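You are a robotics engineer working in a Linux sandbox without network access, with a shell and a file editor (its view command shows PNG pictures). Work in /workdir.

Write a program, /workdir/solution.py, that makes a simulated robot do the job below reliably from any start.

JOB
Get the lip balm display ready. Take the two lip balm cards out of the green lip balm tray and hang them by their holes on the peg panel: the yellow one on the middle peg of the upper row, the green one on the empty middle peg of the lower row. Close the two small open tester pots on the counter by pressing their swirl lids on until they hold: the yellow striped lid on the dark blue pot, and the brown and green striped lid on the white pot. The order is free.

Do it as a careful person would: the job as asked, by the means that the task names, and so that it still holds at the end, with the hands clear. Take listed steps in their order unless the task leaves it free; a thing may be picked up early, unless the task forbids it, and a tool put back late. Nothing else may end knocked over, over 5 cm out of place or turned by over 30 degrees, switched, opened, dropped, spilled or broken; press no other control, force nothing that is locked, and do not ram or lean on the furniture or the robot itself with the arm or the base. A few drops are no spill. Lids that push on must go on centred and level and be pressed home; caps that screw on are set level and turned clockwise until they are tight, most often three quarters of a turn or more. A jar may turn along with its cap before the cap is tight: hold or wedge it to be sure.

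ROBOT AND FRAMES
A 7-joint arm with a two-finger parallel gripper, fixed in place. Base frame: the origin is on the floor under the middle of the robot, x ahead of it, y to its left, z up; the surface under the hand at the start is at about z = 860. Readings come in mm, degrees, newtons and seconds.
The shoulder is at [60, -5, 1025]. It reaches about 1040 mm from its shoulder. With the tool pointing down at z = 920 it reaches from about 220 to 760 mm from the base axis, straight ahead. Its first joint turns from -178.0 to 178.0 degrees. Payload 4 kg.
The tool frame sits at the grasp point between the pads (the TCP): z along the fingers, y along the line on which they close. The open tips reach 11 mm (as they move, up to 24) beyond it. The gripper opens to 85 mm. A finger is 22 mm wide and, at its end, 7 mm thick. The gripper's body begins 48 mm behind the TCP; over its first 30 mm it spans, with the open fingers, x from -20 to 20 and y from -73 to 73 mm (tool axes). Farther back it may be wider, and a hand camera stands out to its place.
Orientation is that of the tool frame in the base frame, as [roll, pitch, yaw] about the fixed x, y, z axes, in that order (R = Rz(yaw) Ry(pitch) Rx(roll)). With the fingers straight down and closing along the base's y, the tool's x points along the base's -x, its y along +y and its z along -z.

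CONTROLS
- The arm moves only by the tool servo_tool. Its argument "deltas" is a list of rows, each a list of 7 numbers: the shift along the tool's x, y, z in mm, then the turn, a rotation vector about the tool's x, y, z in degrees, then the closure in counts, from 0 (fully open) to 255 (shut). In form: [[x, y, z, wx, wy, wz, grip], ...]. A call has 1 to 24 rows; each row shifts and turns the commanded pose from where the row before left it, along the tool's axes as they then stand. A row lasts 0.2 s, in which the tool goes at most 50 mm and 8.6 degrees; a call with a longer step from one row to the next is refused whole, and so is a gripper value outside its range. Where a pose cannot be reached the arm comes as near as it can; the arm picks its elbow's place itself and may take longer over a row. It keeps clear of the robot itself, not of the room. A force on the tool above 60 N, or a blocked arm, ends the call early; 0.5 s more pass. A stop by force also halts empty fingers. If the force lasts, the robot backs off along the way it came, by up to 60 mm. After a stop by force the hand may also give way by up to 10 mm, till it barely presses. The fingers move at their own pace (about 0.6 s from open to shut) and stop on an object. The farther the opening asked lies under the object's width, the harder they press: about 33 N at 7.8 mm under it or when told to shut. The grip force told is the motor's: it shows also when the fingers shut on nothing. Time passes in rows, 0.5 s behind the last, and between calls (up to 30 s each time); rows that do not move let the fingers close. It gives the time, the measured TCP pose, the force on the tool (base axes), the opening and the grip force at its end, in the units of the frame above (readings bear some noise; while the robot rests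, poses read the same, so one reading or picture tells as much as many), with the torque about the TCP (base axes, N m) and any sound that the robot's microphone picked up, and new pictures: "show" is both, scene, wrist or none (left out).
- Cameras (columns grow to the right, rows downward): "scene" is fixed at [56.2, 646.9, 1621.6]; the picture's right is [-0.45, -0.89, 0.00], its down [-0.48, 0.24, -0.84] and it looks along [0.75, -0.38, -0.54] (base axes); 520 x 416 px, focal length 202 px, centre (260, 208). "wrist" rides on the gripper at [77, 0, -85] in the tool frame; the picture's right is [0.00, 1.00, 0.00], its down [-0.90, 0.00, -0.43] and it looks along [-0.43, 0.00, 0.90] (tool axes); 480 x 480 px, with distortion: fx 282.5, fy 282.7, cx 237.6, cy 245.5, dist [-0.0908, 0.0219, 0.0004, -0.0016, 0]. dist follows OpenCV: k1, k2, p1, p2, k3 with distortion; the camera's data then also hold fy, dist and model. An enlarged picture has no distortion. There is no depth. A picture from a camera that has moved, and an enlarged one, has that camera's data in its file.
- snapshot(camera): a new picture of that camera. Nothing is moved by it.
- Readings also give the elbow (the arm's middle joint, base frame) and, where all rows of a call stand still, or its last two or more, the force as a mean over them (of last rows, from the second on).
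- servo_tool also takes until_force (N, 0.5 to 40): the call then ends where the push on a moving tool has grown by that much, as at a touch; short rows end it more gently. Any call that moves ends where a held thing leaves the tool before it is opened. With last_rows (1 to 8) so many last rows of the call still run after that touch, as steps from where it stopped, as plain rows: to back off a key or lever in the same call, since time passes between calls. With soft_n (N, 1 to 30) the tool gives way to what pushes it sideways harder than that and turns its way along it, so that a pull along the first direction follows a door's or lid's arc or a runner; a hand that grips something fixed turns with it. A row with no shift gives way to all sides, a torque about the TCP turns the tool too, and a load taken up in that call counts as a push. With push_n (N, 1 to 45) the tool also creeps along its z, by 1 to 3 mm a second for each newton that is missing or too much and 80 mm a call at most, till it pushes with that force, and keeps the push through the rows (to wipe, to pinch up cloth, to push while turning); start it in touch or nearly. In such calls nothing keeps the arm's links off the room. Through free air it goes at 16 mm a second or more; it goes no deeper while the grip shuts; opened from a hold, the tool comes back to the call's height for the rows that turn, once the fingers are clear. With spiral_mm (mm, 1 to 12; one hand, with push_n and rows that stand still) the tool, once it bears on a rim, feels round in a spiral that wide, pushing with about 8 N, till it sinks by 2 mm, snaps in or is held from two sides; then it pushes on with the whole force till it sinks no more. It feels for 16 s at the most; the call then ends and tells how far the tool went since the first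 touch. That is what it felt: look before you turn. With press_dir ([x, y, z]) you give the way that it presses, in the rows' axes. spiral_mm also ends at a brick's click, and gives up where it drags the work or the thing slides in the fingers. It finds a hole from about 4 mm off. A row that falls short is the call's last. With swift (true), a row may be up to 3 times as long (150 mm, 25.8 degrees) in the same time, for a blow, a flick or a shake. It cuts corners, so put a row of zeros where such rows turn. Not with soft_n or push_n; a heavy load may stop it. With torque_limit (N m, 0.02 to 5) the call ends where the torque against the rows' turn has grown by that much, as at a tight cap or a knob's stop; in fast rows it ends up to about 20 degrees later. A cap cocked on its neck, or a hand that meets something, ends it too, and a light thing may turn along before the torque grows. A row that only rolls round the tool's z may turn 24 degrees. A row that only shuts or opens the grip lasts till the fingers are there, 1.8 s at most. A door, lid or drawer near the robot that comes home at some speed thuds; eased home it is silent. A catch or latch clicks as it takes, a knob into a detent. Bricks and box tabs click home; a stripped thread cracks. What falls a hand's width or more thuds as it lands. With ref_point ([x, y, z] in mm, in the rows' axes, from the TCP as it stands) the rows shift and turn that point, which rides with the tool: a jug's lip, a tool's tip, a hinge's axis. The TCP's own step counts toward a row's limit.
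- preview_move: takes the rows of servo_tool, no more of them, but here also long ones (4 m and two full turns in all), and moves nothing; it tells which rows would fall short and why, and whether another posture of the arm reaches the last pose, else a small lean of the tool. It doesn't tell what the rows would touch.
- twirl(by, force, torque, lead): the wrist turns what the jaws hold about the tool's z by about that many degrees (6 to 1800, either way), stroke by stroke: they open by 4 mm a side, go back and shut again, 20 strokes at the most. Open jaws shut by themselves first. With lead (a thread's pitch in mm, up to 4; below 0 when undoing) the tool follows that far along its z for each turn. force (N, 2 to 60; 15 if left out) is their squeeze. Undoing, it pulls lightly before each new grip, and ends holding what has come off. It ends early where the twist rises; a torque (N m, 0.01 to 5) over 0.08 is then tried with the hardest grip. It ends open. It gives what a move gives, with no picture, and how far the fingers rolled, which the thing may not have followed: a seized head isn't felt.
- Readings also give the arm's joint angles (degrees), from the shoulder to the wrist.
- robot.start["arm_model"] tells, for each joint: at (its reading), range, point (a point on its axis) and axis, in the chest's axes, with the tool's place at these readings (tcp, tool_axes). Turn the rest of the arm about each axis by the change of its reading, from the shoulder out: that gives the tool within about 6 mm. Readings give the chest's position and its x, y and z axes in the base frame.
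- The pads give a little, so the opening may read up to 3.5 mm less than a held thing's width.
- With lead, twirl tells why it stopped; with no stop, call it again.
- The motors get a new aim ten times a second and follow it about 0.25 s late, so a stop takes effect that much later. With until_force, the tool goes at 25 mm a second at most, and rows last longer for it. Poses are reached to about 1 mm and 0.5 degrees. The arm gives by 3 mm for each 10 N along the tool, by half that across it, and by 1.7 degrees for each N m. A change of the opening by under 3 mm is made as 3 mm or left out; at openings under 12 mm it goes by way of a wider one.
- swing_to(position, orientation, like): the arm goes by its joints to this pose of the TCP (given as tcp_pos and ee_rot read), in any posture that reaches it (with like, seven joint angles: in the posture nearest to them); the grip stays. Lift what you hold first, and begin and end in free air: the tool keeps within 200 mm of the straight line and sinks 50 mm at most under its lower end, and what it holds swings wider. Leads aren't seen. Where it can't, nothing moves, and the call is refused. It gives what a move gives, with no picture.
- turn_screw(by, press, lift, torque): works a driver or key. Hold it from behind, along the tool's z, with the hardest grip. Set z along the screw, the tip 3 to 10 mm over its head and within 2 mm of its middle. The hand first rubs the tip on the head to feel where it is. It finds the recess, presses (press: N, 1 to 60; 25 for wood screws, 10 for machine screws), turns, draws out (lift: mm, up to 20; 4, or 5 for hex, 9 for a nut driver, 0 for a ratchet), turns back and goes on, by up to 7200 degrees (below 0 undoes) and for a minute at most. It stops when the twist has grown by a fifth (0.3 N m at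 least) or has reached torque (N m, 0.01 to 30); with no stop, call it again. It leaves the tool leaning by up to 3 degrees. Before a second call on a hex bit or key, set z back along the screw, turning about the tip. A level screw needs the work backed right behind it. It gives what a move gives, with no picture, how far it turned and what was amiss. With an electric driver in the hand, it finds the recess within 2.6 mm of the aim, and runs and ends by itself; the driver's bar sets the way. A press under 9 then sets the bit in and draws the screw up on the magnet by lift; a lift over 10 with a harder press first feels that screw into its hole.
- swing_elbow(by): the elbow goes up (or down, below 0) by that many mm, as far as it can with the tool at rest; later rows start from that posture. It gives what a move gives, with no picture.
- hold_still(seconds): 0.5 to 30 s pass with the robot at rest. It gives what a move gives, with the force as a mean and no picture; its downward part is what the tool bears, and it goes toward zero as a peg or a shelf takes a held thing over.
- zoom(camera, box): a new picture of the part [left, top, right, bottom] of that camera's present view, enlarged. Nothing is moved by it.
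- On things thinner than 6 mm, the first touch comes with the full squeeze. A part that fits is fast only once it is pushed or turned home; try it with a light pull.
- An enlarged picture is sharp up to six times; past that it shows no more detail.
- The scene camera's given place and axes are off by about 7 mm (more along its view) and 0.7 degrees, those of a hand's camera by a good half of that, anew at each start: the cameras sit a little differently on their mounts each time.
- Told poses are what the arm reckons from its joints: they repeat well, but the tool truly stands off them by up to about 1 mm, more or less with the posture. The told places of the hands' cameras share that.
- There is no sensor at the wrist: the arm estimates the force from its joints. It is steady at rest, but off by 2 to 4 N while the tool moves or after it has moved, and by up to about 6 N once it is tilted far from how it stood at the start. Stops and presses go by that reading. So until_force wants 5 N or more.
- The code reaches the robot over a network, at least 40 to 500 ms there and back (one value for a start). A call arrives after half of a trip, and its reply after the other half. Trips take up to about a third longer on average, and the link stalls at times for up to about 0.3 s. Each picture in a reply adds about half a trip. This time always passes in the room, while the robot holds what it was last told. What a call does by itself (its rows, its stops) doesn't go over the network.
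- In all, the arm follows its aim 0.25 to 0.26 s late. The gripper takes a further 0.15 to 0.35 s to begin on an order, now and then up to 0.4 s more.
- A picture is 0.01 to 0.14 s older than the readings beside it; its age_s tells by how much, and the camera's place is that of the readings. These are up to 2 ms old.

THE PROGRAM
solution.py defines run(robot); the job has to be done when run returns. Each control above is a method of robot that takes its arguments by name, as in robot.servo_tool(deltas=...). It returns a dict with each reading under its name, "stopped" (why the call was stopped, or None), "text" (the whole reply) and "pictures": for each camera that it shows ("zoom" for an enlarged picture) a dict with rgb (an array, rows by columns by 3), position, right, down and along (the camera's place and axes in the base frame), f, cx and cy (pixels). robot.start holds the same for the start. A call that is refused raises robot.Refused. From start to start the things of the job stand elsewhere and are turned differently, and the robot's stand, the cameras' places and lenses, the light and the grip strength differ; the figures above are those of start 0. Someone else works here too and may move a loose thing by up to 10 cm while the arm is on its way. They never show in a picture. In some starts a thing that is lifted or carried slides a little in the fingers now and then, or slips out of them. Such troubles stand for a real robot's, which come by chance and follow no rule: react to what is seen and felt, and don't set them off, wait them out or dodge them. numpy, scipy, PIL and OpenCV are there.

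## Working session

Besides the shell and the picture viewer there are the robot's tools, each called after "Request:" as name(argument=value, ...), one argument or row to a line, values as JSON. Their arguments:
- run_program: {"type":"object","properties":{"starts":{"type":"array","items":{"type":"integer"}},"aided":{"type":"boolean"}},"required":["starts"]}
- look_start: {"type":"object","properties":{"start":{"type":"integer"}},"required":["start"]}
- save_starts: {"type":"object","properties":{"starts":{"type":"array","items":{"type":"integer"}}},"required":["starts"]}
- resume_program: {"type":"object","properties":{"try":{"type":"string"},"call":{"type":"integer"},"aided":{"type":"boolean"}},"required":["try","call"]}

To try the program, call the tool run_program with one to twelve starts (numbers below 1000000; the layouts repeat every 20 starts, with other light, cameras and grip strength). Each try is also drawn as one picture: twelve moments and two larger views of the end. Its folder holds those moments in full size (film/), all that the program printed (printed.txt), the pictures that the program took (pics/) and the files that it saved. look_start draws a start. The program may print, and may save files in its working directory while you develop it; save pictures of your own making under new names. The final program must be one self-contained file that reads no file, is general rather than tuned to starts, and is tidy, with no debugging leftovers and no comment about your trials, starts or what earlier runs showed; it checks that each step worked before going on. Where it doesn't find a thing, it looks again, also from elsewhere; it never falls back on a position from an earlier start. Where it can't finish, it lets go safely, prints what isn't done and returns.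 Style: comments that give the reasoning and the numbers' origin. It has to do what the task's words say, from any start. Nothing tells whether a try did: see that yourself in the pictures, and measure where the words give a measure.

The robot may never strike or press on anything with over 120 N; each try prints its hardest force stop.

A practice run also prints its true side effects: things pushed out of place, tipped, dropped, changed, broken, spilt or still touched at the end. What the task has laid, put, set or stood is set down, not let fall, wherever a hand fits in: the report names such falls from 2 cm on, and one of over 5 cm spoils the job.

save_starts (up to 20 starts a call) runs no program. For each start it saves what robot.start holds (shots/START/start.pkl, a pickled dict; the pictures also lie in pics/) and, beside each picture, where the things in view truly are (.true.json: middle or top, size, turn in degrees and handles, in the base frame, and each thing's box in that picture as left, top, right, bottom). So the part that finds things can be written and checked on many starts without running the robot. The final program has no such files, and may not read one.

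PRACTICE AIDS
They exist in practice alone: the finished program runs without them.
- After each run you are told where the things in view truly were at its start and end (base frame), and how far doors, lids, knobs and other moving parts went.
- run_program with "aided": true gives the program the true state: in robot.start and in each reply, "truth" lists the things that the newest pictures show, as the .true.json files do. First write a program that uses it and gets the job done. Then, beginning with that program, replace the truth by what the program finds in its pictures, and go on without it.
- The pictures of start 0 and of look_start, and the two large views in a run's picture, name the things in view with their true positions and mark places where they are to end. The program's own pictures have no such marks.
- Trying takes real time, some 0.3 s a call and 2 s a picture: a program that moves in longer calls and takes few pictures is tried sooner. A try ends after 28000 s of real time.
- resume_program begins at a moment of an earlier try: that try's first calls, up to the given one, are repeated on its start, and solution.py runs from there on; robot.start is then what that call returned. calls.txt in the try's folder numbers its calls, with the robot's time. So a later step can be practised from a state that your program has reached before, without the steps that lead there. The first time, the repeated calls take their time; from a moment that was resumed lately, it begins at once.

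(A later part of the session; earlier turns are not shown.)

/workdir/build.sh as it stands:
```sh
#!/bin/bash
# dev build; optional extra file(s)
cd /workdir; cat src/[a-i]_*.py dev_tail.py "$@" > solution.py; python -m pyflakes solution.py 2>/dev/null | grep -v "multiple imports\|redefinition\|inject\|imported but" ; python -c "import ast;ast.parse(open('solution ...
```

```bash
cd /workdir && for d in runs/063_*; do echo "== $d $(grep -c SHORT $d/log.txt) taps $(grep -c '^ tap' $d/log.txt) $(grep '^ holds' $d/log.txt | awk '{printf "%.2f/%.2f/%s ", $2,$3,$4}') $(grep '^ seated' $d/log.txt | awk '{printf "%s ", $NF}')"; grep -v '^ \|^Done' $d/log.txt; done; grep -B14 'slid in the' runs/063_start219/log.txt | grep '^ [a-z]' | cut -c1-150;  grep -B24 'pot was not' runs/063_start220/log.txt | grep '^ [a-z]' | cut -c1-150; grep -B34 'does not hang' runs/063_start227/log.txt | cut -c1-170 | tail -24
```

```text
== runs/063_start218 0 taps 2 0.53/0.96/True 0.47/0.97/True  0.9 0.72 
yellow card: it slipped out of the fingers
== runs/063_start219 0 taps 2 0.49/0.97/True 0.46/0.98/True  0.95 0.95 
brown and green lid: the lid slid in the fingers
== runs/063_start220 0 taps 2 0.53/0.95/True 0.50/0.92/True  0.88 0.82 
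yellow lid: the pot was not where it had been seen
== runs/063_start221 0 taps 2 0.38/0.93/True 0.43/0.95/True  0.9 0.9 
== runs/063_start222 0 taps 3 0.49/0.97/True 0.54/0.94/True  0.97 0.9 
== runs/063_start223 0 taps 2 0.49/0.90/True 0.44/0.92/True  0.88 0.88 
== runs/063_start224 0 taps 2 0.44/0.97/True 0.51/0.97/True  0.95 0.88 
== runs/063_start225 0 taps 2 0.54/0.90/True 0.46/0.97/True  0.88 0.93 
== runs/063_start226 0 taps 3 0.50/0.94/True 0.46/0.35/True  0.82 0.88 
== runs/063_start227 1 taps 3 0.43/0.94/True 0.56/0.93/True  0.9 0.95 
green card: it does not hang on its peg
== runs/063_start228 0 taps 2 0.66/0.94/True 0.55/0.52/True  1.0 0.9 
== runs/063_start229 0 taps 2 0.40/0.94/True 0.56/0.56/True  0.95 0.93 
 carry 0
 enter [2.6 1.3 0. ] 0.58 [307.8 123.5 860. ] 0.94
 carry 0
 lid [310.7 378.9 860. ] 0.88
 lid [310.5 379.  860. ] 0.82
 gripped [311.6 378.2 860. ] 1.0
 carry 0
 enter [0.2 0.3 0. ] 0.91 [347.7 305.1 860. ] 0.49
 carry 0
  45 pick servo t84.2 p[549.5, 223.1, 1010.9] r[-179.7, -26.5, 24.3] F[0.4, 0.5, 0.5] w61.7 g0.0 q[11, 18, -18, 100, 9, 37, -8]   
  46 pick servo t86.5 p[549.9, 234.0, 940.9] r[179.7, 1.1, 0.9] F[0.4, 0.8, 1.6] w61.7 g0.1 q[20, 38, -10, 73, 6, 71, -29]   
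  47 measure snapshot
 card [572.2 234.7 862.6] [ 1.  0. -0.] [ 0. -0.  1.] [1.0]
  48 pick servo t89.5 p[548.7, 233.8, 890.6] r[179.9, 0.6, 0.9] F[-0.3, 1.4, 1.7] w61.7 g0.0 q[20, 40, -10, 78, 7, 63, -30]   
  49 measure snapshot
 card [572.4 234.7 862.9] [ 1.  0. -0.] [ 0. -0.  1.] [1.0]
  50 pick servo t90.6 p[548.3, 234.0, 886.7] r[179.9, 0.6, 0.9] F[-0.4, 1.2, 0.7] w61.7 g0.0 q[20, 40, -10, 79, 7, 62, -30]   
  51 pick servo t92.1 p[548.1, 234.0, 887.2] r[-179.9, 0.4, 0.9] F[-1.2, 0.1, 2.2] w46.8 g9.0 q[20, 40, -10, 79, 7, 62, -30]   
  52 pick servo t93.3 p[548.4, 234.5, 965.0] r[-179.9, 0.4, 1.0] F[-0.3, 1.0, 1.0] w46.8 g10.2 q[20, 36, -10, 72, 6, 73, -29]   
  53 hang servo t96.0 p[696.1, 160.6, 1169.6] r[179.6, -55.0, -0.5] F[-0.4, 1.7, 1.1] w45.6 g7.0 q[28, 16, 7, 90, 39, 28, -50]   
  54 thread servo t97.3 p[724.8, 160.1, 1148.7] r[180.0, -55.3, -0.8] F[-0.8, 0.4, 1.9] w41.9 g0.1 q[27, 20, 8, 88, 39, 24, -51] stopped in row 2: the held thing left the
  55 hangs servo t98.3 p[724.7, 160.0, 1148.7] r[180.0, -55.3, -0.8] F[-0.8, 0.4, 1.9] w60.8 g0.1 q[27, 20, 8, 88, 39, 24, -51]   
  56 hangs servo t100.3 p[722.4, 160.2, 1153.2] r[-179.9, -65.2, -1.1] F[-0.9, 1.0, 1.5] w60.8 g0.1 q[55, 22, 44, 99, 66, 7, -85]   
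  57 measure snapshot
 card [ 734.8  156.6 1135.8] [-0.2  0.1  1. ] [-1.  -0.  -0.2] [0.16, 0.16, 0.17, 0.19, 0.48, 0.47, 0.41]
  58 hangs servo t101.5 p[707.6, 160.7, 1163.4] r[-180.0, -65.2, -1.0] F[0.2, 0.3, 2.0] w60.8 g0.0 q[57, 19, 44, 100, 66, 9, -84]   
  59 measure snapshot
 card [ 826.4  158.7 1131.7] [-0. -0.  1.] [-1. -0. -0.] [0.24, 0.24, 0.26, 0.16, 0.05, 0.06, 0.08]
  60 hangs servo t102.8 p[693.0, 160.9, 1172.8] r[-179.9, -65.2, -1.1] F[0.6, 1.6, 1.9] w60.8 g0.1 q[58, 16, 43, 101, 66, 12, -84]   
  61 measure snapshot
 card [ 825.3  158.2 1132.7] [-0. -0.  1.] [-1. -0. -0.] [0.24, 0.24, 0.18, 0.1, 0.21, 0.23, 0.18]
  62 hangs servo t104.0 p[677.6, 160.7, 1182.8] r[-180.0, -65.2, -1.1] F[0.8, 1.0, 1.8] w60.8 g0.1 q[60, 14, 43, 102, 66, 14, -83]   
green card: it does not hang on its peg
```

```bash
cd /workdir && grep -B3 -A3 SHORT runs/063_start227/log.txt | cut -c1-230; grep -n -A25 'TIPPED' old/c_round_tipped.py | tail -32; cat x7.py | head -40
```

```text
  89 turn_over servo t165.6 p[313.5, 159.4, 915.2] r[119.4, 0.4, -136.3] F[0.8, -0.5, 4.3] w1.9 g14.0 q[-15, 43, -15, 107, -30, 80, -117]   
  90 turn_over servo t166.9 p[313.6, 159.6, 914.1] r[119.9, 0.2, -135.8] F[-0.4, 0.7, 2.3] w45.0 g0.0 q[-14, 43, -15, 107, -30, 80, -117]   
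  91 turn_over servo t169.1 p[356.2, 115.9, 949.8] r[119.9, 0.2, -135.8] F[-1.3, 1.5, -0.9] w45.0 g0.0 q[-17, 43, -13, 96, -27, 92, -120]   
  92 rest servo t172.5 p[375.8, 123.0, 1123.4] r[140.2, 18.3, -86.0] F[-1.6, 0.6, -1.1] w45.0 g0.1 q[-22, 44, -66, 66, 3, 117, -124]   SHORT
  93 rest swing t179.6 p[417.9, 140.9, 1220.2] r[-179.7, -21.8, 21.3] F[-0.7, 1.9, 0.7] w45.0 g0.0 q[17, -5, -3, 83, -1, 80, 1]   
  94 turn_over servo t181.0 p[417.9, 141.0, 1220.1] r[179.7, -21.8, 21.5] F[-0.1, 1.0, 1.1] w84.9 g0.2 q[18, -5, -4, 84, 0, 80, 0]   
  95 look_at servo t183.7 p[250.8, 184.3, 1009.7] r[-180.0, -28.1, 44.1] F[0.8, 2.1, 0.9] w84.9 g0.1 q[32, -24, -6, 137, -9, 38, 11]   
83:TIPPED = Pose(np.array([0, 0, 19.7]), turn("y", 130))
84:TIPPED_LID = Pattern(
85-    lambda rgb: tint(rgb) + np.maximum(0.55 - brightness(rgb), 0), 0.25,
86:    TIPPED.at(np.concatenate([arc([0, 0, height], radius, spacing=spacing)[:, 0] for height, radius, spacing in
87-                              ((0.5, 7, 45), (2.3, 15, 10), (8, 12.5, 20), (14, 8.5, 30), (20, 4.5, 45))])),
88:    TIPPED.at(arc([0, 0, 2.3], 19, 60, 300)[:, 0]))
# drop loop for cards
DROPS=4
def _run(robot):
    arm=Arm(robot); station=Station(arm); hanger=CardHanger(station)
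    rng=np.random.default_rng(int(abs(robot.start['pictures']['wrist']['rgb'].sum()))%100000); left=[0]; name=['']
    move=Arm.move; plan_=[None]
    def hook(n,k):
        st=[f.name for f in traceback.extract_stack()]
        if n=='servo_tool' and left[0]>0 and arm.holding and 'travel' in st and st[st.index('travel')-1]=='hang':
            rows=k['deltas']; i=len(rows) if rng.random()<.45 else int(rng.integers(1,len(rows))); left[0]-=1
            rows=rows[:i]+[[*r[:6],80] for r in rows[i:i+2]]
            rows=rows[:22]+[[0,0,0,0,0,0,80]]*(2 if i>=len(rows) else 0)
            print('DROP at row',i,'of',len(k['deltas'])); plan_[0]=True
            return dict(k,deltas=rows)
    robot.hook=hook
    sv=Station.survey
    def survey(self):
        SPY.T.pop(name[0],None); r=sv(self); t=SPY.T.get(name[0])
        print('LIES',t and (self.counter.inverse().at(t['centre']).round(),'yaw',round(t['yaw']+90-heading(self.counter.R[:,0])),'tilt',t['tilt']), 'bin',self.counter.inverse().at(self.boxes['bin'].p)[:2].round()); return r
    Station.survey=survey
    for card,nm in ((YELLOW_CARD,'lemon lip balm'),(GREEN_CARD,'mint lip balm')):
        left[0]=DROPS; name[0]=nm
        for _ in range(DROPS+1):
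            n=left[0]; f=attempt(station,hanger.hang,(card,),tries=3)
            if not f or n==left[0]: break
            station.survey()
        print('RESULT',card.name,f,'drops',DROPS-left[0])
```

```bash
cd /workdir && for r in $(ls runs | grep '^04[6-9]\|^05'); do if grep -q '^RESULT.*card' runs/$r/log.txt 2>/dev/null; then echo "$r $(grep '^RESULT' runs/$r/log.txt | sed 's/RESULT//; s/ card//' | tr '\n' '|' | cut -c1-170)"; fi; done | tail -32
```

```text
(no output)
```

```bash
cd /workdir && ls runs | cut -c1-3 | uniq | tr '\n' ' '; for f in $(grep -l '^DROP at\|^DROP' runs/*/log.txt runs/*/printed.txt 2>/dev/null); do r=$(dirname $f); echo "${r#runs/} $(grep -c '^DROP' $f) $(grep '^RESULT' $f | sed 's/RESULT//; s/ card//' | tr '\n' '|' | cut -c1-150)"; done | grep -v 'lid' | tail -30
```

```text
002 003 004 005 006 007 008 009 010 011 012 013 014 015 016 017 018 019 020 021 022 023 024 025 026 027 028 029 030 031 032 033 034 035 036 037 038 039 040 041 042 043 044 045 046 047 048 049 050 051 052 053 054 055 056 057 058 059 060 061 062 063 031_start100 1  yellow there was no room to look for it drops 1| green the arm did not get through (out of reach) drops 0|
031_start103 3  yellow it was not found drops 2|
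031_start108 3  yellow it was not found drops 2| green it was not found drops 1|
```

```bash
cd /workdir && for r in $(ls runs | awk '$0>"031" && $0<"056"'); do if ls runs/$r/*.txt >/dev/null 2>&1; then n=$(cat runs/$r/*.txt | grep -c 'DROP'); [ $n -gt 0 ] && echo "$r $n $(cat runs/$r/*.txt | grep 'RESULT' | sort -u | sed 's/RESULT//; s/ card//' | tr '\n' '|' | cut -c1-120)"; fi; done | tail -24; ls runs/045*
```

```text
031_start100 1  green the arm did not get through (out of reach) drops 0| yellow there was no room to look for it drops 1|
031_start103 3  yellow it was not found drops 2|
031_start108 3  green it was not found drops 1| yellow it was not found drops 2|
001_boot.pkl
006___init__.pkl
008___init__.pkl
010___init__.pkl
012_find_panel.pkl
014_find_panel.pkl
017_look_at.pkl
019_look_at.pkl
021_look_at.pkl
024_look_at.pkl
026_look_at.pkl
027_stand_up.pkl
029_stand_up.pkl
030_stand_up.pkl
031_stand_up.pkl
032_stand_up.pkl
033_stand_up.pkl
034_stand_up.pkl
035_stand_up.pkl
036_stand_up.pkl
037_stand_up.pkl
038_stand_up.pkl
039_stand_up.pkl
040_stand_up.pkl
041_stand_up.pkl
042_stand_up.pkl
043_stand_up.pkl
044_stand_up.pkl
045_stand_up.pkl
046_stand_up.pkl
047_stand_up.pkl
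048_stand_up.pkl
049_stand_up.pkl
050_stand_up.pkl
051_stand_up.pkl
052_stand_up.pkl
053_stand_up.pkl
054_stand_up.pkl
055_stand_up.pkl
056_stand_up.pkl
057_stand_up.pkl
058_stand_up.pkl
059_stand_up.pkl
calls.txt
film
film.png
log.txt
pics
printed.txt
solution.py
```

```bash
cd /workdir && sed -i 's/^DROPS=4/DROPS=3/' x7.py && ./build.sh x7.py; df -h . | tail -1
```

```text
/dev/vda        252G  8.3G   73G  11% /
```

Request:
run_program(
  starts=[220,221,222,223,225,229],
  aided=true,
)

```text
start 220: the program ran to its end; ended at 558 s after 267 calls; force stops 0; side effects: returns bin was pushed out of place; balm was dropped, not set down; balm was dropped, not set down; picture: runs/064_start220/film.png
truly, at the start (base frame, mm): lemon lip balm middle [490.0, 385.0, 880.0], turned -89.0 degrees; upper middle peg top [868.0, 160.0, 1360.0], turned -90.0 degrees; mint lip balm middle [490.0, 283.0, 880.0], turned -89.0 degrees; lower middle peg top [845.0, 160.0, 1180.0], turned -90.0 degrees; lemon lip balm tester middle [348.0, 312.0, 866.0], turned -24.0 degrees; mint lip balm tester middle [265.0, 88.0, 866.0], turned -31.0 degrees; price checker switch middle [456.0, -112.0, 899.0], turned to 12.0 degrees (shut -12.0, open 12.0); void key middle [456.0, -190.0, 898.0], slid to -0.0 (shut 0.0, open 3.0); clear key middle [456.0, -250.0, 898.0], slid to -0.0 (shut 0.0, open 3.0); mint swirl lid middle [310.0, 0.0, 873.0], turned -90.0 degrees; returns bin middle [720.0, 108.0, 902.0], turned -90.0 degrees; mint lip balm middle [864.0, -60.0, 1307.0], turned -90.0 degrees; label printer lid middle [648.0, -450.0, 950.0], turned to -0.0 degrees (shut 0.0, open 110.0); lip balm tray middle [490.0, 278.0, 890.0], turned -90.0 degrees
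truly, at the end (base frame, mm): lemon lip balm middle [828.0, 160.0, 1307.0], turned -90.0 degrees; upper middle peg top [868.0, 160.0, 1360.0], turned -90.0 degrees; mint lip balm middle [728.0, 172.0, 877.0], turned -102.0 degrees; lower middle peg top [845.0, 160.0, 1180.0], turned -90.0 degrees; lemon lip balm tester middle [348.0, 312.0, 866.0], turned -24.0 degrees; mint lip balm tester middle [264.0, 89.0, 866.0], turned -30.0 degrees; returns bin middle [737.0, 34.0, 902.0], turned -98.0 degrees; lip balm tray middle [490.0, 278.0, 890.0], turned -90.0 degrees; lemon lip balm middle [864.0, 380.0, 1127.0], turned -90.0 degrees; lemon lip balm middle [910.0, 380.0, 1127.0], turned -90.0 degrees; lemon lip balm middle [910.0, 160.0, 1307.0], turned -90.0 degrees; mint lip balm middle [864.0, -60.0, 1307.0], turned -90.0 degrees; lemon lip balm middle [864.0, 380.0, 1307.0], turned -90.0 degrees; mint lip balm middle [910.0, -60.0, 1307.0], turned -90.0 degrees; lemon lip balm middle [910.0, 380.0, 1307.0], turned -90.0 degrees; mint swirl lid middle [310.0, 0.0, 873.0], turned -90.0 degrees
truly, parts that move: price checker switch turns from -12 (shut) to 12 (open) degrees: 12 at the start, 12 to 12 on the way, 12 at the end; void key slides from 0 (shut) to 3 (open) mm: -0 at the start, -0 to -0 on the way, -0 at the end; clear key slides from 0 (shut) to 3 (open) mm: -0 at the start, -0 to -0 on the way, -0 at the end; label printer lid turns from 0 (shut) to 110 (open) degrees: -0 at the start, -0 to -0 on the way, -0 at the end; print key slides from 0 (shut) to 3 (open) mm: -0 at the start, -0 to -0 on the way, -0 at the end
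 0) bin [-70. -67.]
LIES (array([-73.,  10.,  17.]), 'yaw', -11, 'tilt', 0) bin [-70. -67.]
green card: it lies where the hand has no room
RESULT green card it lies where the hand has no room drops 1
 calls 267 t 558.3

start 221: the program ran to its end; ended at 406 s after 145 calls; force stops 0; side effects: none; picture: runs/064_start221/film.png
truly, at the start (base frame, mm): lemon lip balm middle [435.0, 337.0, 880.0], turned -89.0 degrees; upper middle peg top [868.0, 160.0, 1360.0], turned -90.0 degrees; mint lip balm middle [435.0, 235.0, 880.0], turned -89.0 degrees; lower middle peg top [845.0, 160.0, 1180.0], turned -90.0 degrees; lemon lip balm tester middle [301.0, 195.0, 866.0], turned -24.0 degrees; mint lip balm tester middle [259.0, 38.0, 866.0], turned -40.0 degrees; price checker switch middle [456.0, -112.0, 899.0], turned to 12.0 degrees (shut -12.0, open 12.0); mint swirl lid middle [310.0, 0.0, 873.0], turned -90.0 degrees; void key middle [456.0, -190.0, 898.0], slid to -0.0 (shut 0.0, open 3.0); clear key middle [456.0, -250.0, 898.0], slid to -0.0 (shut 0.0, open 3.0); lip balm tray middle [435.0, 230.0, 890.0], turned -90.0 degrees; returns bin middle [665.0, 60.0, 902.0], turned -90.0 degrees
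truly, at the end (base frame, mm): lemon lip balm middle [386.0, 308.0, 880.0], turned -86.0 degrees; upper middle peg top [868.0, 160.0, 1360.0], turned -90.0 degrees; mint lip balm middle [435.0, 235.0, 880.0], turned -89.0 degrees; lower middle peg top [845.0, 160.0, 1180.0], turned -90.0 degrees; lemon lip balm tester middle [301.0, 195.0, 866.0], turned -24.0 degrees; lemon swirl lid middle [310.0, 380.0, 873.0], turned -90.0 degrees; lip balm tray middle [435.0, 230.0, 890.0], turned -90.0 degrees; top stock chest drawer middle [494.0, 290.0, 744.0], slid to 0.0 (shut 0.0, open 615.0)
truly, parts that move: price checker switch turns from -12 (shut) to 12 (open) degrees: 12 at the start, 12 to 12 on the way, 12 at the end; void key slides from 0 (shut) to 3 (open) mm: -0 at the start, -0 to -0 on the way, -0 at the end; clear key slides from 0 (shut) to 3 (open) mm: -0 at the start, -0 to -0 on the way, -0 at the end; label printer lid turns from 0 (shut) to 110 (open) degrees: -0 at the start, -0 to -0 on the way, -0 at the end; print key slides from 0 (shut) to 3 (open) mm: -0 at the start, -0 to -0 on the way, -0 at the end; top stock chest drawer slides from 0 (shut) to 615 (open) mm: 0 at the start, 0 to 0 on the way, 0 at the end; second stock chest drawer slides from 0 (shut) to 615 (open) mm: 0 at the start, 0 to 0 on the way, 0 at the end
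rough (out of reach)
green card: the arm did not get through (out of reach)
green card: the arm did not get through (out of reach)
RESULT green card the arm did not get through (out of reach) drops 0
 calls 145 t 405.6

start 222: the program ran to its end; ended at 159 s after 72 calls; force stops 0; side effects: none; picture: runs/064_start222/film.png
truly, at the start (base frame, mm): lemon lip balm middle [635.0, -158.0, 880.0], turned -134.0 degrees; upper middle peg top [727.0, -501.0, 1360.0], turned -135.0 degrees; mint lip balm middle [563.0, -231.0, 880.0], turned -134.0 degrees; lower middle peg top [711.0, -484.0, 1180.0], turned -135.0 degrees; lemon lip balm tester middle [343.0, -37.0, 866.0], turned -135.0 degrees; mint lip balm tester middle [404.0, -175.0, 866.0], turned 22.0 degrees; lemon swirl lid middle [488.0, 49.0, 873.0], turned -135.0 degrees; mint swirl lid middle [219.0, -219.0, 873.0], turned -135.0 degrees; lip balm tray middle [559.0, -234.0, 890.0], turned -135.0 degrees
truly, at the end (base frame, mm): lemon lip balm middle [739.0, -237.0, 876.0], turned 129.0 degrees; upper middle peg top [727.0, -501.0, 1360.0], turned -135.0 degrees; mint lip balm middle [563.0, -230.0, 880.0], turned -134.0 degrees; lower middle peg top [711.0, -484.0, 1180.0], turned -135.0 degrees; lemon lip balm tester middle [343.0, -37.0, 866.0], turned -135.0 degrees; mint lip balm tester middle [404.0, -175.0, 866.0], turned 22.0 degrees; lip balm tray middle [559.0, -234.0, 890.0], turned -135.0 degrees; lemon lip balm middle [880.0, -342.0, 1127.0], turned -135.0 degrees; lemon lip balm middle [912.0, -375.0, 1127.0], turned -135.0 degrees; memo pad middle [898.0, -20.0, 926.0], turned -135.0 degrees; memo pad middle [910.0, -26.0, 926.0], turned -135.0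 degrees; memo pad box middle [891.0, 11.0, 916.0], turned -135.0 degrees; lemon lip balm middle [880.0, -342.0, 1307.0], turned -135.0 degrees; lemon swirl lid middle [488.0, 49.0, 873.0], turned -135.0 degrees; returns bin middle [602.0, -517.0, 902.0], turned -135.0 degrees; lemon lip balm middle [912.0, -375.0, 1307.0], turned -135.0 degrees
truly, parts that move: price checker switch turns from -12 (shut) to 12 (open) degrees: 12 at the start, 12 to 12 on the way, 12 at the end; void key slides from 0 (shut) to 3 (open) mm: -0 at the start, -0 to -0 on the way, -0 at the end; clear key slides from 0 (shut) to 3 (open) mm: -0 at the start, -0 to -0 on the way, -0 at the end
RESULT yellow card it lies face down where the hand has no room drops 1
green card: it lies face down where the hand has no room
RESULT green card it lies face down where the hand has no room drops 0
 calls 72 t 158.8

start 223: the program ran to its end; ended at 1165 s after 475 calls; force stops 0; side effects: balm was dropped, not set down; balm was dropped, not set down; picture: runs/064_start223/film.png
truly, at the start (base frame, mm): lemon lip balm middle [648.0, 337.0, 880.0], turned -89.0 degrees; upper middle peg top [918.0, 160.0, 1360.0], turned -90.0 degrees; mint lip balm middle [648.0, 235.0, 880.0], turned -89.0 degrees; lower middle peg top [895.0, 160.0, 1180.0], turned -90.0 degrees; lemon lip balm tester middle [304.0, 339.0, 866.0], turned -153.0 degrees; mint lip balm tester middle [333.0, 162.0, 866.0], turned 135.0 degrees; price checker switch middle [506.0, -112.0, 899.0], turned to 12.0 degrees (shut -12.0, open 12.0); void key middle [506.0, -190.0, 898.0], slid to -0.0 (shut 0.0, open 3.0); clear key middle [506.0, -250.0, 898.0], slid to -0.0 (shut 0.0,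 open 3.0); mint swirl lid middle [360.0, 0.0, 873.0], turned -90.0 degrees; lip balm tray middle [648.0, 230.0, 890.0], turned -90.0 degrees; label printer lid middle [698.0, -450.0, 950.0], turned to -0.0 degrees (shut 0.0, open 110.0)
truly, at the end (base frame, mm): lemon lip balm middle [293.0, -172.0, 877.0], turned -35.0 degrees; upper middle peg top [918.0, 160.0, 1360.0], turned -90.0 degrees; mint lip balm middle [809.0, 150.0, 877.0], turned -90.0 degrees; lower middle peg top [895.0, 160.0, 1180.0], turned -90.0 degrees; lemon lip balm tester middle [304.0, 339.0, 866.0], turned -153.0 degrees; mint lip balm tester middle [333.0, 162.0, 866.0], turned 135.0 degrees; lip balm tray middle [643.0, 231.0, 890.0], turned -91.0 degrees; returns bin middle [875.0, 17.0, 902.0], turned -91.0 degrees; lemon lip balm middle [914.0, 380.0, 1127.0], turned -90.0 degrees; lemon lip balm middle [960.0, 160.0, 1307.0], turned -90.0 degrees; lemon lip balm middle [960.0, 380.0, 1127.0], turned -90.0 degrees; mint lip balm middle [914.0, -60.0, 1307.0], turned -90.0 degrees; mint lip balm middle [960.0, -60.0, 1307.0], turned -90.0 degrees; lemon lip balm middle [914.0, 380.0, 1307.0], turned -90.0 degrees; lemon lip balm middle [960.0, 380.0, 1307.0], turned -90.0 degrees; void key middle [506.0, -190.0, 898.0], slid to -0.0 (shut 0.0, open 3.0)
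truly, parts that move: price checker switch turns from -12 (shut) to 12 (open) degrees: 12 at the start, 12 to 12 on the way, 12 at the end; void key slides from 0 (shut) to 3 (open) mm: -0 at the start, -0 to -0 on the way, -0 at the end; clear key slides from 0 (shut) to 3 (open) mm: -0 at the start, -0 to -0 on the way, -0 at the end; label printer lid turns from 0 (shut) to 110 (open) degrees: -0 at the start, -0 to -0 on the way, -0 at the end; print key slides from 0 (shut) to 3 (open) mm: -0 at the start, -0 to -0 on the way, -0 at the end
he hand has no room
LIES (array([-41., -22.,  17.]), 'yaw', 1, 'tilt', 0) bin [   3. -103.]
green card: it lies where the hand has no room
RESULT green card it lies where the hand has no room drops 2
 calls 475 t 1164.6

start 225: the program ran to its end; ended at 689 s after 352 calls; force stops 0; side effects: balm was dropped, not set down; balm was dropped, not set down; picture: runs/064_start225/film.png
truly, at the start (base frame, mm): lemon lip balm middle [543.0, 387.0, 880.0], turned -89.0 degrees; upper middle peg top [868.0, 210.0, 1360.0], turned -90.0 degrees; mint lip balm middle [543.0, 285.0, 880.0], turned -89.0 degrees; lower middle peg top [845.0, 210.0, 1180.0], turned -90.0 degrees; lemon lip balm tester middle [326.0, 279.0, 866.0], turned 46.0 degrees; mint lip balm tester middle [191.0, 231.0, 866.0], turned -145.0 degrees; price checker switch middle [456.0, -62.0, 899.0], turned to 12.0 degrees (shut -12.0, open 12.0); void key middle [456.0, -140.0, 898.0], slid to -0.0 (shut 0.0, open 3.0); mint swirl lid middle [310.0, 50.0, 873.0], turned -90.0 degrees; clear key middle [456.0, -200.0, 898.0], slid to -0.0 (shut 0.0, open 3.0); lip balm tray middle [543.0, 280.0, 890.0], turned -90.0 degrees
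truly, at the end (base frame, mm): lemon lip balm middle [833.0, 210.0, 1307.0], turned -89.0 degrees; upper middle peg top [868.0, 210.0, 1360.0], turned -90.0 degrees; mint lip balm middle [827.0, 210.0, 1128.0], turned -89.0 degrees; lower middle peg top [845.0, 210.0, 1180.0], turned -90.0 degrees; lemon lip balm tester middle [326.0, 279.0, 866.0], turned 46.0 degrees; mint lip balm tester middle [191.0, 231.0, 866.0], turned -145.0 degrees; lemon lip balm middle [910.0, 210.0, 1307.0], turned -90.0 degrees; lemon lip balm middle [864.0, 430.0, 1127.0], turned -90.0 degrees; returns bin middle [773.0, 109.0, 902.0], turned -90.0 degrees; lemon lip balm middle [910.0, 430.0, 1127.0], turned -90.0 degrees; mint lip balm middle [864.0, -10.0, 1307.0], turned -90.0 degrees; lemon lip balm middle [864.0, 430.0, 1307.0], turned -90.0 degrees; mint lip balm middle [910.0, -10.0, 1307.0], turned -90.0 degrees; lemon lip balm middle [910.0, 430.0, 1307.0], turned -90.0 degrees; lip balm tray middle [543.0, 280.0, 890.0], turned -90.0 degrees
truly, parts that move: price checker switch turns from -12 (shut) to 12 (open) degrees: 12 at the start, 12 to 12 on the way, 12 at the end; void key slides from 0 (shut) to 3 (open) mm: -0 at the start, -0 to -0 on the way, -0 at the end; clear key slides from 0 (shut) to 3 (open) mm: -0 at the start, -0 to -0 on the way, -0 at the end; label printer lid turns from 0 (shut) to 110 (open) degrees: -0 at the start, -0 to -0 on the way, -0 at the end; print key slides from 0 (shut) to 3 (open) mm: -0 at the start, -0 to -0 on the way, -0 at the end; top stock chest drawer slides from 0 (shut) to 615 (open) mm: 0 at the start, 0 to 0 on the way, 0 at the end; second stock chest drawer slides from 0 (shut) to 615 (open) mm: 0 at the start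, 0 to 0 on the way, 0 at the end; left counter cupboard door turns from 0 (shut) to 108 (open) degrees: 0 at the start, 0 to 0 on the way, 0 at the end
DROP at row 16 of 16
green card: it slipped out of the fingers
LIES (array([-62., 145.,  16.]), 'yaw', 194, 'tilt', 167) bin [-29. -95.]
RESULT green card None drops 3
 calls 352 t 689.2

start 229: the program ran to its end; ended at 872 s after 398 calls; force stops 0; side effects: balm was dropped, not set down; balm was dropped, not set down; picture: runs/064_start229/film.png
truly, at the start (base frame, mm): lemon lip balm middle [428.0, 337.0, 880.0], turned -89.0 degrees; upper middle peg top [868.0, 160.0, 1360.0], turned -90.0 degrees; mint lip balm middle [428.0, 235.0, 880.0], turned -89.0 degrees; lower middle peg top [845.0, 160.0, 1180.0], turned -90.0 degrees; mint lip balm tester middle [313.0, 115.0, 866.0], turned 26.0 degrees; price checker switch middle [456.0, -112.0, 899.0], turned to 12.0 degrees (shut -12.0, open 12.0); mint swirl lid middle [310.0, 0.0, 873.0], turned -90.0 degrees; void key middle [456.0, -190.0, 898.0], slid to -0.0 (shut 0.0, open 3.0); clear key middle [456.0, -250.0, 898.0], slid to -0.0 (shut 0.0, open 3.0); lip balm tray middle [428.0, 230.0, 890.0], turned -90.0 degrees; returns bin middle [658.0, 60.0, 902.0], turned -90.0 degrees
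truly, at the end (base frame, mm): lemon lip balm middle [245.0, -63.0, 891.0], turned -61.0 degrees; upper middle peg top [868.0, 160.0, 1360.0], turned -90.0 degrees; mint lip balm middle [257.0, -139.0, 877.0], turned 138.0 degrees; lower middle peg top [845.0, 160.0, 1180.0], turned -90.0 degrees; mint swirl lid middle [310.0, 0.0, 873.0], turned -90.0 degrees; void key middle [456.0, -190.0, 898.0], slid to -0.0 (shut 0.0, open 3.0); clear key middle [456.0, -250.0, 898.0], slid to -0.0 (shut 0.0, open 3.0); lip balm tray middle [428.0, 230.0, 890.0], turned -90.0 degrees; returns bin middle [657.0, 41.0, 902.0], turned -93.0 degrees
truly, parts that move: price checker switch turns from -12 (shut) to 12 (open) degrees: 12 at the start, 12 to 12 on the way, 12 at the end; void key slides from 0 (shut) to 3 (open) mm: -0 at the start, -0 to -0 on the way, -0 at the end; clear key slides from 0 (shut) to 3 (open) mm: -0 at the start, -0 to -0 on the way, -0 at the end; print key slides from 0 (shut) to 3 (open) mm: -0 at the start, -0 to -0 on the way, -0 at the end; label printer lid turns from 0 (shut) to 110 (open) degrees: -0 at the start, -0 to -0 on the way, -0 at the end; second stock chest drawer slides from 0 (shut) to 615 (open) mm: 0 at the start, 0 to 0 on the way, 0 at the end; third stock chest drawer slides from 0 (shut) to 615 (open) mm: 0 at the start, 0 to 0 on the way, 0 at the end; left counter cupboard door turns from 0 (shut) to 108 (open) degrees: 0 at the start, 0 to 0 on the way, 0 at the end
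the fingers' way
LIES (array([-543., -304.,   17.]), 'yaw', 228, 'tilt', 0) bin [-143. -104.]
green card: something was in the fingers' way
RESULT green card something was in the fingers' way drops 2
 calls 398 t 871.9
```

```bash
cd /workdir && for d in runs/064_*; do echo "== $d"; grep -v '^ \|slipped out\|^DROP' $d/log.txt | sed 's/array//; s/ card//' | cut -c1-110; done
```

```text
== runs/064_start220
LIES (([-98., -32.,  21.]), 'yaw', 193, 'tilt', 170) bin [-80. -56.]
LIES (([-49., -66.,  19.]), 'yaw', 189, 'tilt', 167) bin [-70. -67.]
LIES (([-95.,  41.,  17.]), 'yaw', 21, 'tilt', 0) bin [-70. -67.]
yellow: there was no room to lay it down
RESULT yellow None drops 3
LIES (([-73.,  10.,  17.]), 'yaw', -11, 'tilt', 0) bin [-70. -67.]
green: it lies where the hand has no room
LIES (([-73.,  10.,  17.]), 'yaw', -11, 'tilt', 0) bin [-70. -67.]
LIES (([-73.,  10.,  17.]), 'yaw', -11, 'tilt', 0) bin [-70. -67.]
green: it lies where the hand has no room
RESULT green it lies where the hand has no room drops 1
== runs/064_start221
LIES (([-414.,  142.,   20.]), 'yaw', 4, 'tilt', 179) bin [-134. -104.]
LIES (([-414.,  142.,   20.]), 'yaw', 4, 'tilt', 179) bin [-134. -104.]
yellow: the arm did not get through (out of reach)
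yellow: the arm did not get through (out of reach)
LIES (([-414.,  142.,   20.]), 'yaw', 4, 'tilt', 179) bin [-135. -109.]
yellow: the arm did not get through (out of reach)
yellow: the arm did not get through (out of reach)
yellow: the arm did not get through (out of reach)
RESULT yellow the arm did not get through (out of reach) drops 1
green: the arm did not get through (out of reach)
green: the arm did not get through (out of reach)
green: the arm did not get through (out of reach)
RESULT green the arm did not get through (out of reach) drops 0
== runs/064_start222
LIES (([-112.,  192.,   16.]), 'yaw', 264, 'tilt', 167) bin [  -8. -103.]
yellow: it lies face down where the hand has no room
LIES (([-112.,  192.,   16.]), 'yaw', 264, 'tilt', 167) bin [  -8. -103.]
yellow: it lies face down where the hand has no room
RESULT yellow it lies face down where the hand has no room drops 1
green: it lies face down where the hand has no room
RESULT green it lies face down where the hand has no room drops 0
== runs/064_start223
LIES (([-240.,   97.,   20.]), 'yaw', 10, 'tilt', 179) bin [   3. -103.]
LIES (([-121.,   13.,   35.]), 'yaw', -20, 'tilt', 142) bin [   3. -103.]
LIES (([-121.,   13.,   35.]), 'yaw', -20, 'tilt', 142) bin [   3. -103.]
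LIES (([-121.,   16.,   34.]), 'yaw', -19, 'tilt', 144) bin [   3. -103.]
yellow: it still lies face down
LIES (([-121.,   16.,   34.]), 'yaw', -19, 'tilt', 144) bin [   3. -103.]
LIES (([-121.,   16.,   34.]), 'yaw', -19, 'tilt', 144) bin [   3. -103.]
LIES (([-121.,   14.,   35.]), 'yaw', -17, 'tilt', 140) bin [   3. -103.]
yellow: it still lies face down
LIES (([-121.,   14.,   35.]), 'yaw', -17, 'tilt', 140) bin [   3. -103.]
LIES (([-121.,   14.,   35.]), 'yaw', -17, 'tilt', 140) bin [   3. -103.]
LIES (([-121.,   17.,   34.]), 'yaw', -16, 'tilt', 143) bin [   3. -103.]
yellow: it still lies face down
LIES (([-121.,   17.,   34.]), 'yaw', -16, 'tilt', 143) bin [   3. -103.]
LIES (([-121.,   17.,   34.]), 'yaw', -16, 'tilt', 143) bin [   3. -103.]
LIES (([-112.,   27.,   32.]), 'yaw', -27, 'tilt', 148) bin [   3. -103.]
yellow: it still lies face down
RESULT yellow it still lies face down drops 2
LIES (([-120.,  -19.,   55.]), 'yaw', 5, 'tilt', 121) bin [   3. -103.]
LIES (([-120.,  -19.,   55.]), 'yaw', 5, 'tilt', 121) bin [   3. -103.]
LIES (([-122.,   -8.,   38.]), 'yaw', -12, 'tilt', 134) bin [   3. -103.]
green: it still lies face down
LIES (([-122.,   -8.,   38.]), 'yaw', -12, 'tilt', 134) bin [   3. -103.]
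LIES (([-110.,   28.,   29.]), 'yaw', -35, 'tilt', 153) bin [   3. -103.]
green: it still lies face down
LIES (([-110.,   28.,   29.]), 'yaw', -35, 'tilt', 153) bin [   3. -103.]
LIES (([-41., -22.,  17.]), 'yaw', 1, 'tilt', 0) bin [   3. -103.]
green: it lies where the hand has no room
LIES (([-41., -22.,  17.]), 'yaw', 1, 'tilt', 0) bin [   3. -103.]
green: it lies where the hand has no room
RESULT green it lies where the hand has no room drops 2
== runs/064_start225
LIES (([-61., 167.,  19.]), 'yaw', 180, 'tilt', 170) bin [-29. -94.]
LIES (([-72., 208.,  16.]), 'yaw', 231, 'tilt', 167) bin [-29. -94.]
LIES (([-77., 207.,  16.]), 'yaw', 264, 'tilt', 167) bin [-29. -94.]
RESULT yellow None drops 3
green: it was not where it had been seen
LIES (([-256.,   86.,   20.]), 'yaw', 0, 'tilt', 0) bin [-29. -94.]
LIES (([-90., 116.,  16.]), 'yaw', 187, 'tilt', 167) bin [-29. -94.]
LIES (([-47., 159.,  16.]), 'yaw', 176, 'tilt', 167) bin [-29. -97.]
LIES (([-62., 145.,  16.]), 'yaw', 194, 'tilt', 167) bin [-29. -95.]
RESULT green None drops 3
== runs/064_start229
LIES (([-135.,   89.,   17.]), 'yaw', 3, 'tilt', 0) bin [-143. -104.]
LIES (([-62., 211.,  16.]), 'yaw', -28, 'tilt', 167) bin [-143. -104.]
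LIES (([-196., -234.,   72.]), 'yaw', 57, 'tilt', 16) bin [-142. -108.]
LIES (([-196., -234.,   72.]), 'yaw', 57, 'tilt', 16) bin [-143. -104.]
LIES (([-196., -234.,   72.]), 'yaw', 57, 'tilt', 16) bin [-143. -104.]
yellow: the arm did not get through (out of reach)
yellow: the arm did not get through (out of reach)
yellow: the arm did not get through (out of reach)
RESULT yellow the arm did not get through (out of reach) drops 3
LIES (([-106.,  142.,   16.]), 'yaw', -19, 'tilt', 167) bin [-143. -104.]
LIES (([-71., 147.,  16.]), 'yaw', -62, 'tilt', 167) bin [-143. -104.]
green: the arm did not get through (out of reach)
LIES (([-141.,  196.,   16.]), 'yaw', -77, 'tilt', 167) bin [-143. -104.]
green: it was not where it had been seen
LIES (([-544., -306.,   17.]), 'yaw', 228, 'tilt', 0) bin [-143. -104.]
LIES (([-543., -304.,   17.]), 'yaw', 228, 'tilt', 0) bin [-143. -104.]
LIES (([-543., -304.,   17.]), 'yaw', 228, 'tilt', 0) bin [-143. -104.]
green: something was in the fingers' way
LIES (([-543., -304.,   17.]), 'yaw', 228, 'tilt', 0) bin [-143. -104.]
green: something was in the fingers' way
RESULT green something was in the fingers' way drops 2
```

```bash
cd /workdir && awk '/^LIES/{n++} n==2' runs/064_start221/log.txt | cut -c1-190 | sed 's/ F\[[^]]*\]//' | head -42; echo; awk '/^LIES/{n++} n==5' runs/064_start229/log.txt | cut -c1-190 | sed 's/ F\[[^]]*\]//' | head -24
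```

```text
LIES (array([-414.,  142.,   20.]), 'yaw', 4, 'tilt', 179) bin [-134. -104.]
 spot [549.9  73.9 916.4] [ 0.6  0.5 -0.6] [0.7 0.1 0.7] 0.58
 spot [386.1 309.3 898. ] [-1.  -0.1 -0. ] [ 0.   0.1 -1. ] 0.81
  50 look_at servo t128.1 p[365.4, 287.7, 1009.3] r[-178.8, -29.7, 42.5] w84.7 g0.1 q[39, 0, -3, 122, -3, 28, 3]   
  51 look_at snapshot
 spot [298.1 347.3 872.5] [-0.2  0.4 -0.9] [-0.7  0.6  0.4] 0.45
 spot [386.4 309.3 897.4] [-1.  -0.1 -0. ] [ 0.  0. -1.] 0.99
 pinch [ 0.9 -0.3 -0.4] 40 90
  52 pinch servo t132.2 p[365.5, 287.5, 1009.4] r[-178.7, -29.7, 42.4] w40.0 g0.0 q[39, 0, -3, 122, -3, 28, 3]   
  53 rest servo t134.5 p[341.2, 264.0, 1220.5] r[-179.8, -22.3, 43.1] w40.0 g0.1 q[38, -5, -4, 84, -1, 79, 1]   
  54 rest swing t135.6 p[341.3, 264.2, 1220.0] r[-179.8, -22.2, 43.1] w40.0 g0.0 q[38, -5, -4, 84, -1, 79, 1]   
  55 pinch servo t140.5 p[312.6, 307.2, 1082.4] r[-129.8, -29.9, -54.7] w40.0 g0.0 q[-14, -10, -91, 126, 62, 46, -162]   SHORT
yellow card: the arm did not get through (out of reach)
  56 withdraw servo t141.9 p[312.5, 307.4, 1082.4] r[-129.8, -29.9, -54.6] w51.9 g0.1 q[-14, -10, -91, 126, 62, 46, -162]   
  57 withdraw servo t144.1 p[263.6, 295.5, 1115.0] r[-129.9, -29.8, -54.5] w51.9 g0.0 q[-12, 6, -115, 123, 65, 76, -170]   
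  58 withdraw swing t145.3 p[263.3, 295.5, 1115.1] r[-129.9, -29.9, -54.5] w51.9 g0.2 q[-12, 6, -115, 123, 65, 76, -170]   
 spot [549.9  73.9 916.4] [ 0.6  0.5 -0.6] [0.7 0.1 0.7] 0.58
 spot [386.1 309.3 898. ] [-1.  -0.1 -0. ] [ 0.   0.1 -1. ] 0.81
  59 unwind swing t151.8 p[263.3, 295.5, 1115.1] r[-129.9, -29.9, -54.5] w51.9 g0.0 q[-12, 6, -115, 123, 65, 76, -170]   
  60 look_at servo t155.5 p[365.8, 287.9, 1008.9] r[-178.8, -29.4, 42.4] w51.9 g0.0 q[-15, 57, -117, 120, 76, 83, -73]   
  61 look_at snapshot
 spot [386.5 307.4 896.9] [-1.  -0.1 -0. ] [ 0.  0. -1.] 0.98
 pinch [ 0.9 -0.3 -0.4] 40 90
  62 pinch servo t159.6 p[365.7, 287.8, 1009.0] r[-178.8, -29.5, 42.3] w40.0 g0.1 q[-15, 57, -117, 120, 76, 83, -73]   
  63 rest servo t161.9 p[340.6, 263.6, 1219.8] r[-179.8, -22.0, 43.2] w40.0 g0.0 q[-20, 36, -124, 82, 50, 101, -46]   
  64 rest swing t168.4 p[340.5, 264.0, 1219.5] r[180.0, -22.0, 43.5] w40.0 g0.1 q[42, -5, -1, 84, 0, 80, 1]   
  65 pinch servo t174.1 p[312.4, 306.2, 1082.0] r[-129.9, -29.7, -54.6] w40.0 g0.2 q[-13, -10, -90, 126, 62, 46, -162]   SHORT
yellow card: the arm did not get through (out of reach)
  66 withdraw servo t175.6 p[312.3, 306.4, 1081.9] r[-129.9, -29.7, -54.5] w51.9 g0.0 q[-13, -10, -90, 126, 62, 46, -162]   
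  67 withdraw servo t177.8 p[263.8, 294.3, 1116.0] r[-130.0, -29.6, -54.4] w51.9 g0.1 q[-10, 8, -114, 123, 66, 78, -171]   
  68 withdraw swing t179.2 p[263.6, 294.3, 1115.9] r[-130.0, -29.7, -54.5] w51.9 g0.1 q[-10, 7, -114, 123, 65, 78, -171]   
  69 survey servo t180.9 p[263.6, 294.3, 1115.9] r[-130.0, -29.7, -54.5] w84.7 g0.1 q[-10, 7, -114, 123, 65, 78, -171]   
  70 unwind swing t182.1 p[263.6, 294.3, 1115.9] r[-130.0, -29.7, -54.5] w84.7 g0.0 q[-10, 7, -114, 123, 65, 78, -171]   
  71 look_at servo t186.1 p[672.7, 99.9, 1089.2] r[180.0, -28.0, 9.1] w84.7 g0.1 q[-27, 57, -101, 74, 79, 88, -44]   
  72 look_at snapshot
  73 unwind swing t190.5 p[672.6, 100.2, 1089.9] r[180.0, -28.2, 9.1] w84.7 g0.1 q[-5, 25, -22, 76, 14, 54, -10]   
  74 look_at servo t193.0 p[676.6, 331.7, 1088.9] r[-179.9, -27.8, 28.1] w84.7 g0.0 q[17, 37, -24, 56, 19, 62, -10]   
  75 look_at snapshot
  76 look_at servo t196.9 p[303.6, 315.0, 1089.4] r[-179.9, -28.2, 52.2] w84.7 g0.1 q[13, -8, -33, 111, -9, 48, 10]   
  77 look_at snapshot
  78 unwind swing t198.7 p[304.1, 315.3, 1089.6] r[-179.9, -28.1, 52.2] w84.7 g0.0 q[13, -8, -33, 111, -9, 48, 10]   
  79 look_at servo t201.8 p[291.5, -2.7, 1089.5] r[-179.7, -27.8, -0.7] w84.7 g0.1 q[-11, -33, -3, 125, -6, 60, 9]   

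LIES (array([-196., -234.,   72.]), 'yaw', 57, 'tilt', 16) bin [-143. -104.]
 spot [591.1  -2.3 890.8] [ 0.6 -0.3 -0.8] [-0.4 -0.9  0.1] 0.49
 spot [671.5 544.8 856.1] [ 0.9  0.3 -0.4] [-0.1 -0.6 -0.8] 0.45
  131 look_at servo t275.9 p[527.4, -77.1, 999.5] r[-128.3, -20.8, -43.4] w84.8 g0.0 q[86, -40, 103, 125, -29, 15, 25]   
  132 look_at snapshot
 spot [607.5 -65.7 917. ] [0.5 0.8 0.3] [-0.1 -0.2  1. ] 0.8
  133 unwind swing t279.1 p[527.5, -77.1, 999.9] r[-128.3, -20.9, -43.5] w84.8 g0.1 q[105, -22, 140, 125, -70, 39, 64]   
  134 look_at servo t280.9 p[432.3, -26.8, 1000.0] r[-129.0, -20.6, -40.1] w84.8 g0.0 q[95, -9, 142, 139, -70, 52, 72]   
  135 look_at snapshot
 spot [607.3 -65.7 916.6] [0.5 0.8 0.3] [-0.2 -0.2  1. ] 0.78
 spot [664.7 528.7 884.1] [ 0.1  1.  -0.1] [ 1.  -0.1 -0.1] 0.48
 spot [940.4  40.6 866.4] [ 0.7 -0.6 -0.3] [-0.3  0.2 -0.9] 0.53
 spot [875.8 535.8 900.2] [0.3 0.1 1. ] [-0.6  0.8  0.1] 0.51
 room 1.5090407199254514
 grasp (0, -20, 0) 7.142778980411094
  136 pick servo t294.3 p[432.5, -26.7, 999.9] r[-129.0, -20.5, -40.0] w60.8 g0.0 q[95, -9, 142, 139, -70, 52, 72]   
  137 pick servo t298.2 p[597.5, -82.6, 991.9] r[-179.7, 3.4, 57.1] w60.8 g0.2 q[152, -40, 142, 67, 26, 83, 50]   
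  138 pick servo t300.8 p[595.6, -85.5, 940.7] r[-179.8, 3.3, 57.1] w60.8 g0.0 q[151, -42, 144, 74, 27, 75, 48]   
  139 pick servo t301.6 p[595.7, -85.7, 937.0] r[-179.7, 3.4, 57.0] w60.8 g0.1 q[151, -42, 144, 74, 27, 74, 48]   
  140 pick servo t302.8 p[595.6, -85.7, 936.9] r[-179.7, 3.4, 57.0] w46.8 g0.2 q[151, -42, 144, 74, 27, 74, 48]   
  141 tighten servo t304.1 p[595.6, -85.7, 937.0] r[-179.7, 3.4, 57.0] w46.1 g6.3 q[151, -42, 144, 74, 27, 74, 48]   
  142 pick servo t305.2 p[595.6, -85.5, 1003.6] r[-179.9, 3.3, 57.0] w46.1 g6.4 q[151, -39, 142, 67, 26, 84, 50]   
  143 lay_down servo t308.5 p[653.4, 157.6, 1019.4] r[177.8, 14.7, 116.1] w46.1 g5.9 q[175, -62, 91, 54, 81, 109, 68]   SHORT
yellow card: the arm did not get through (out of reach)
```

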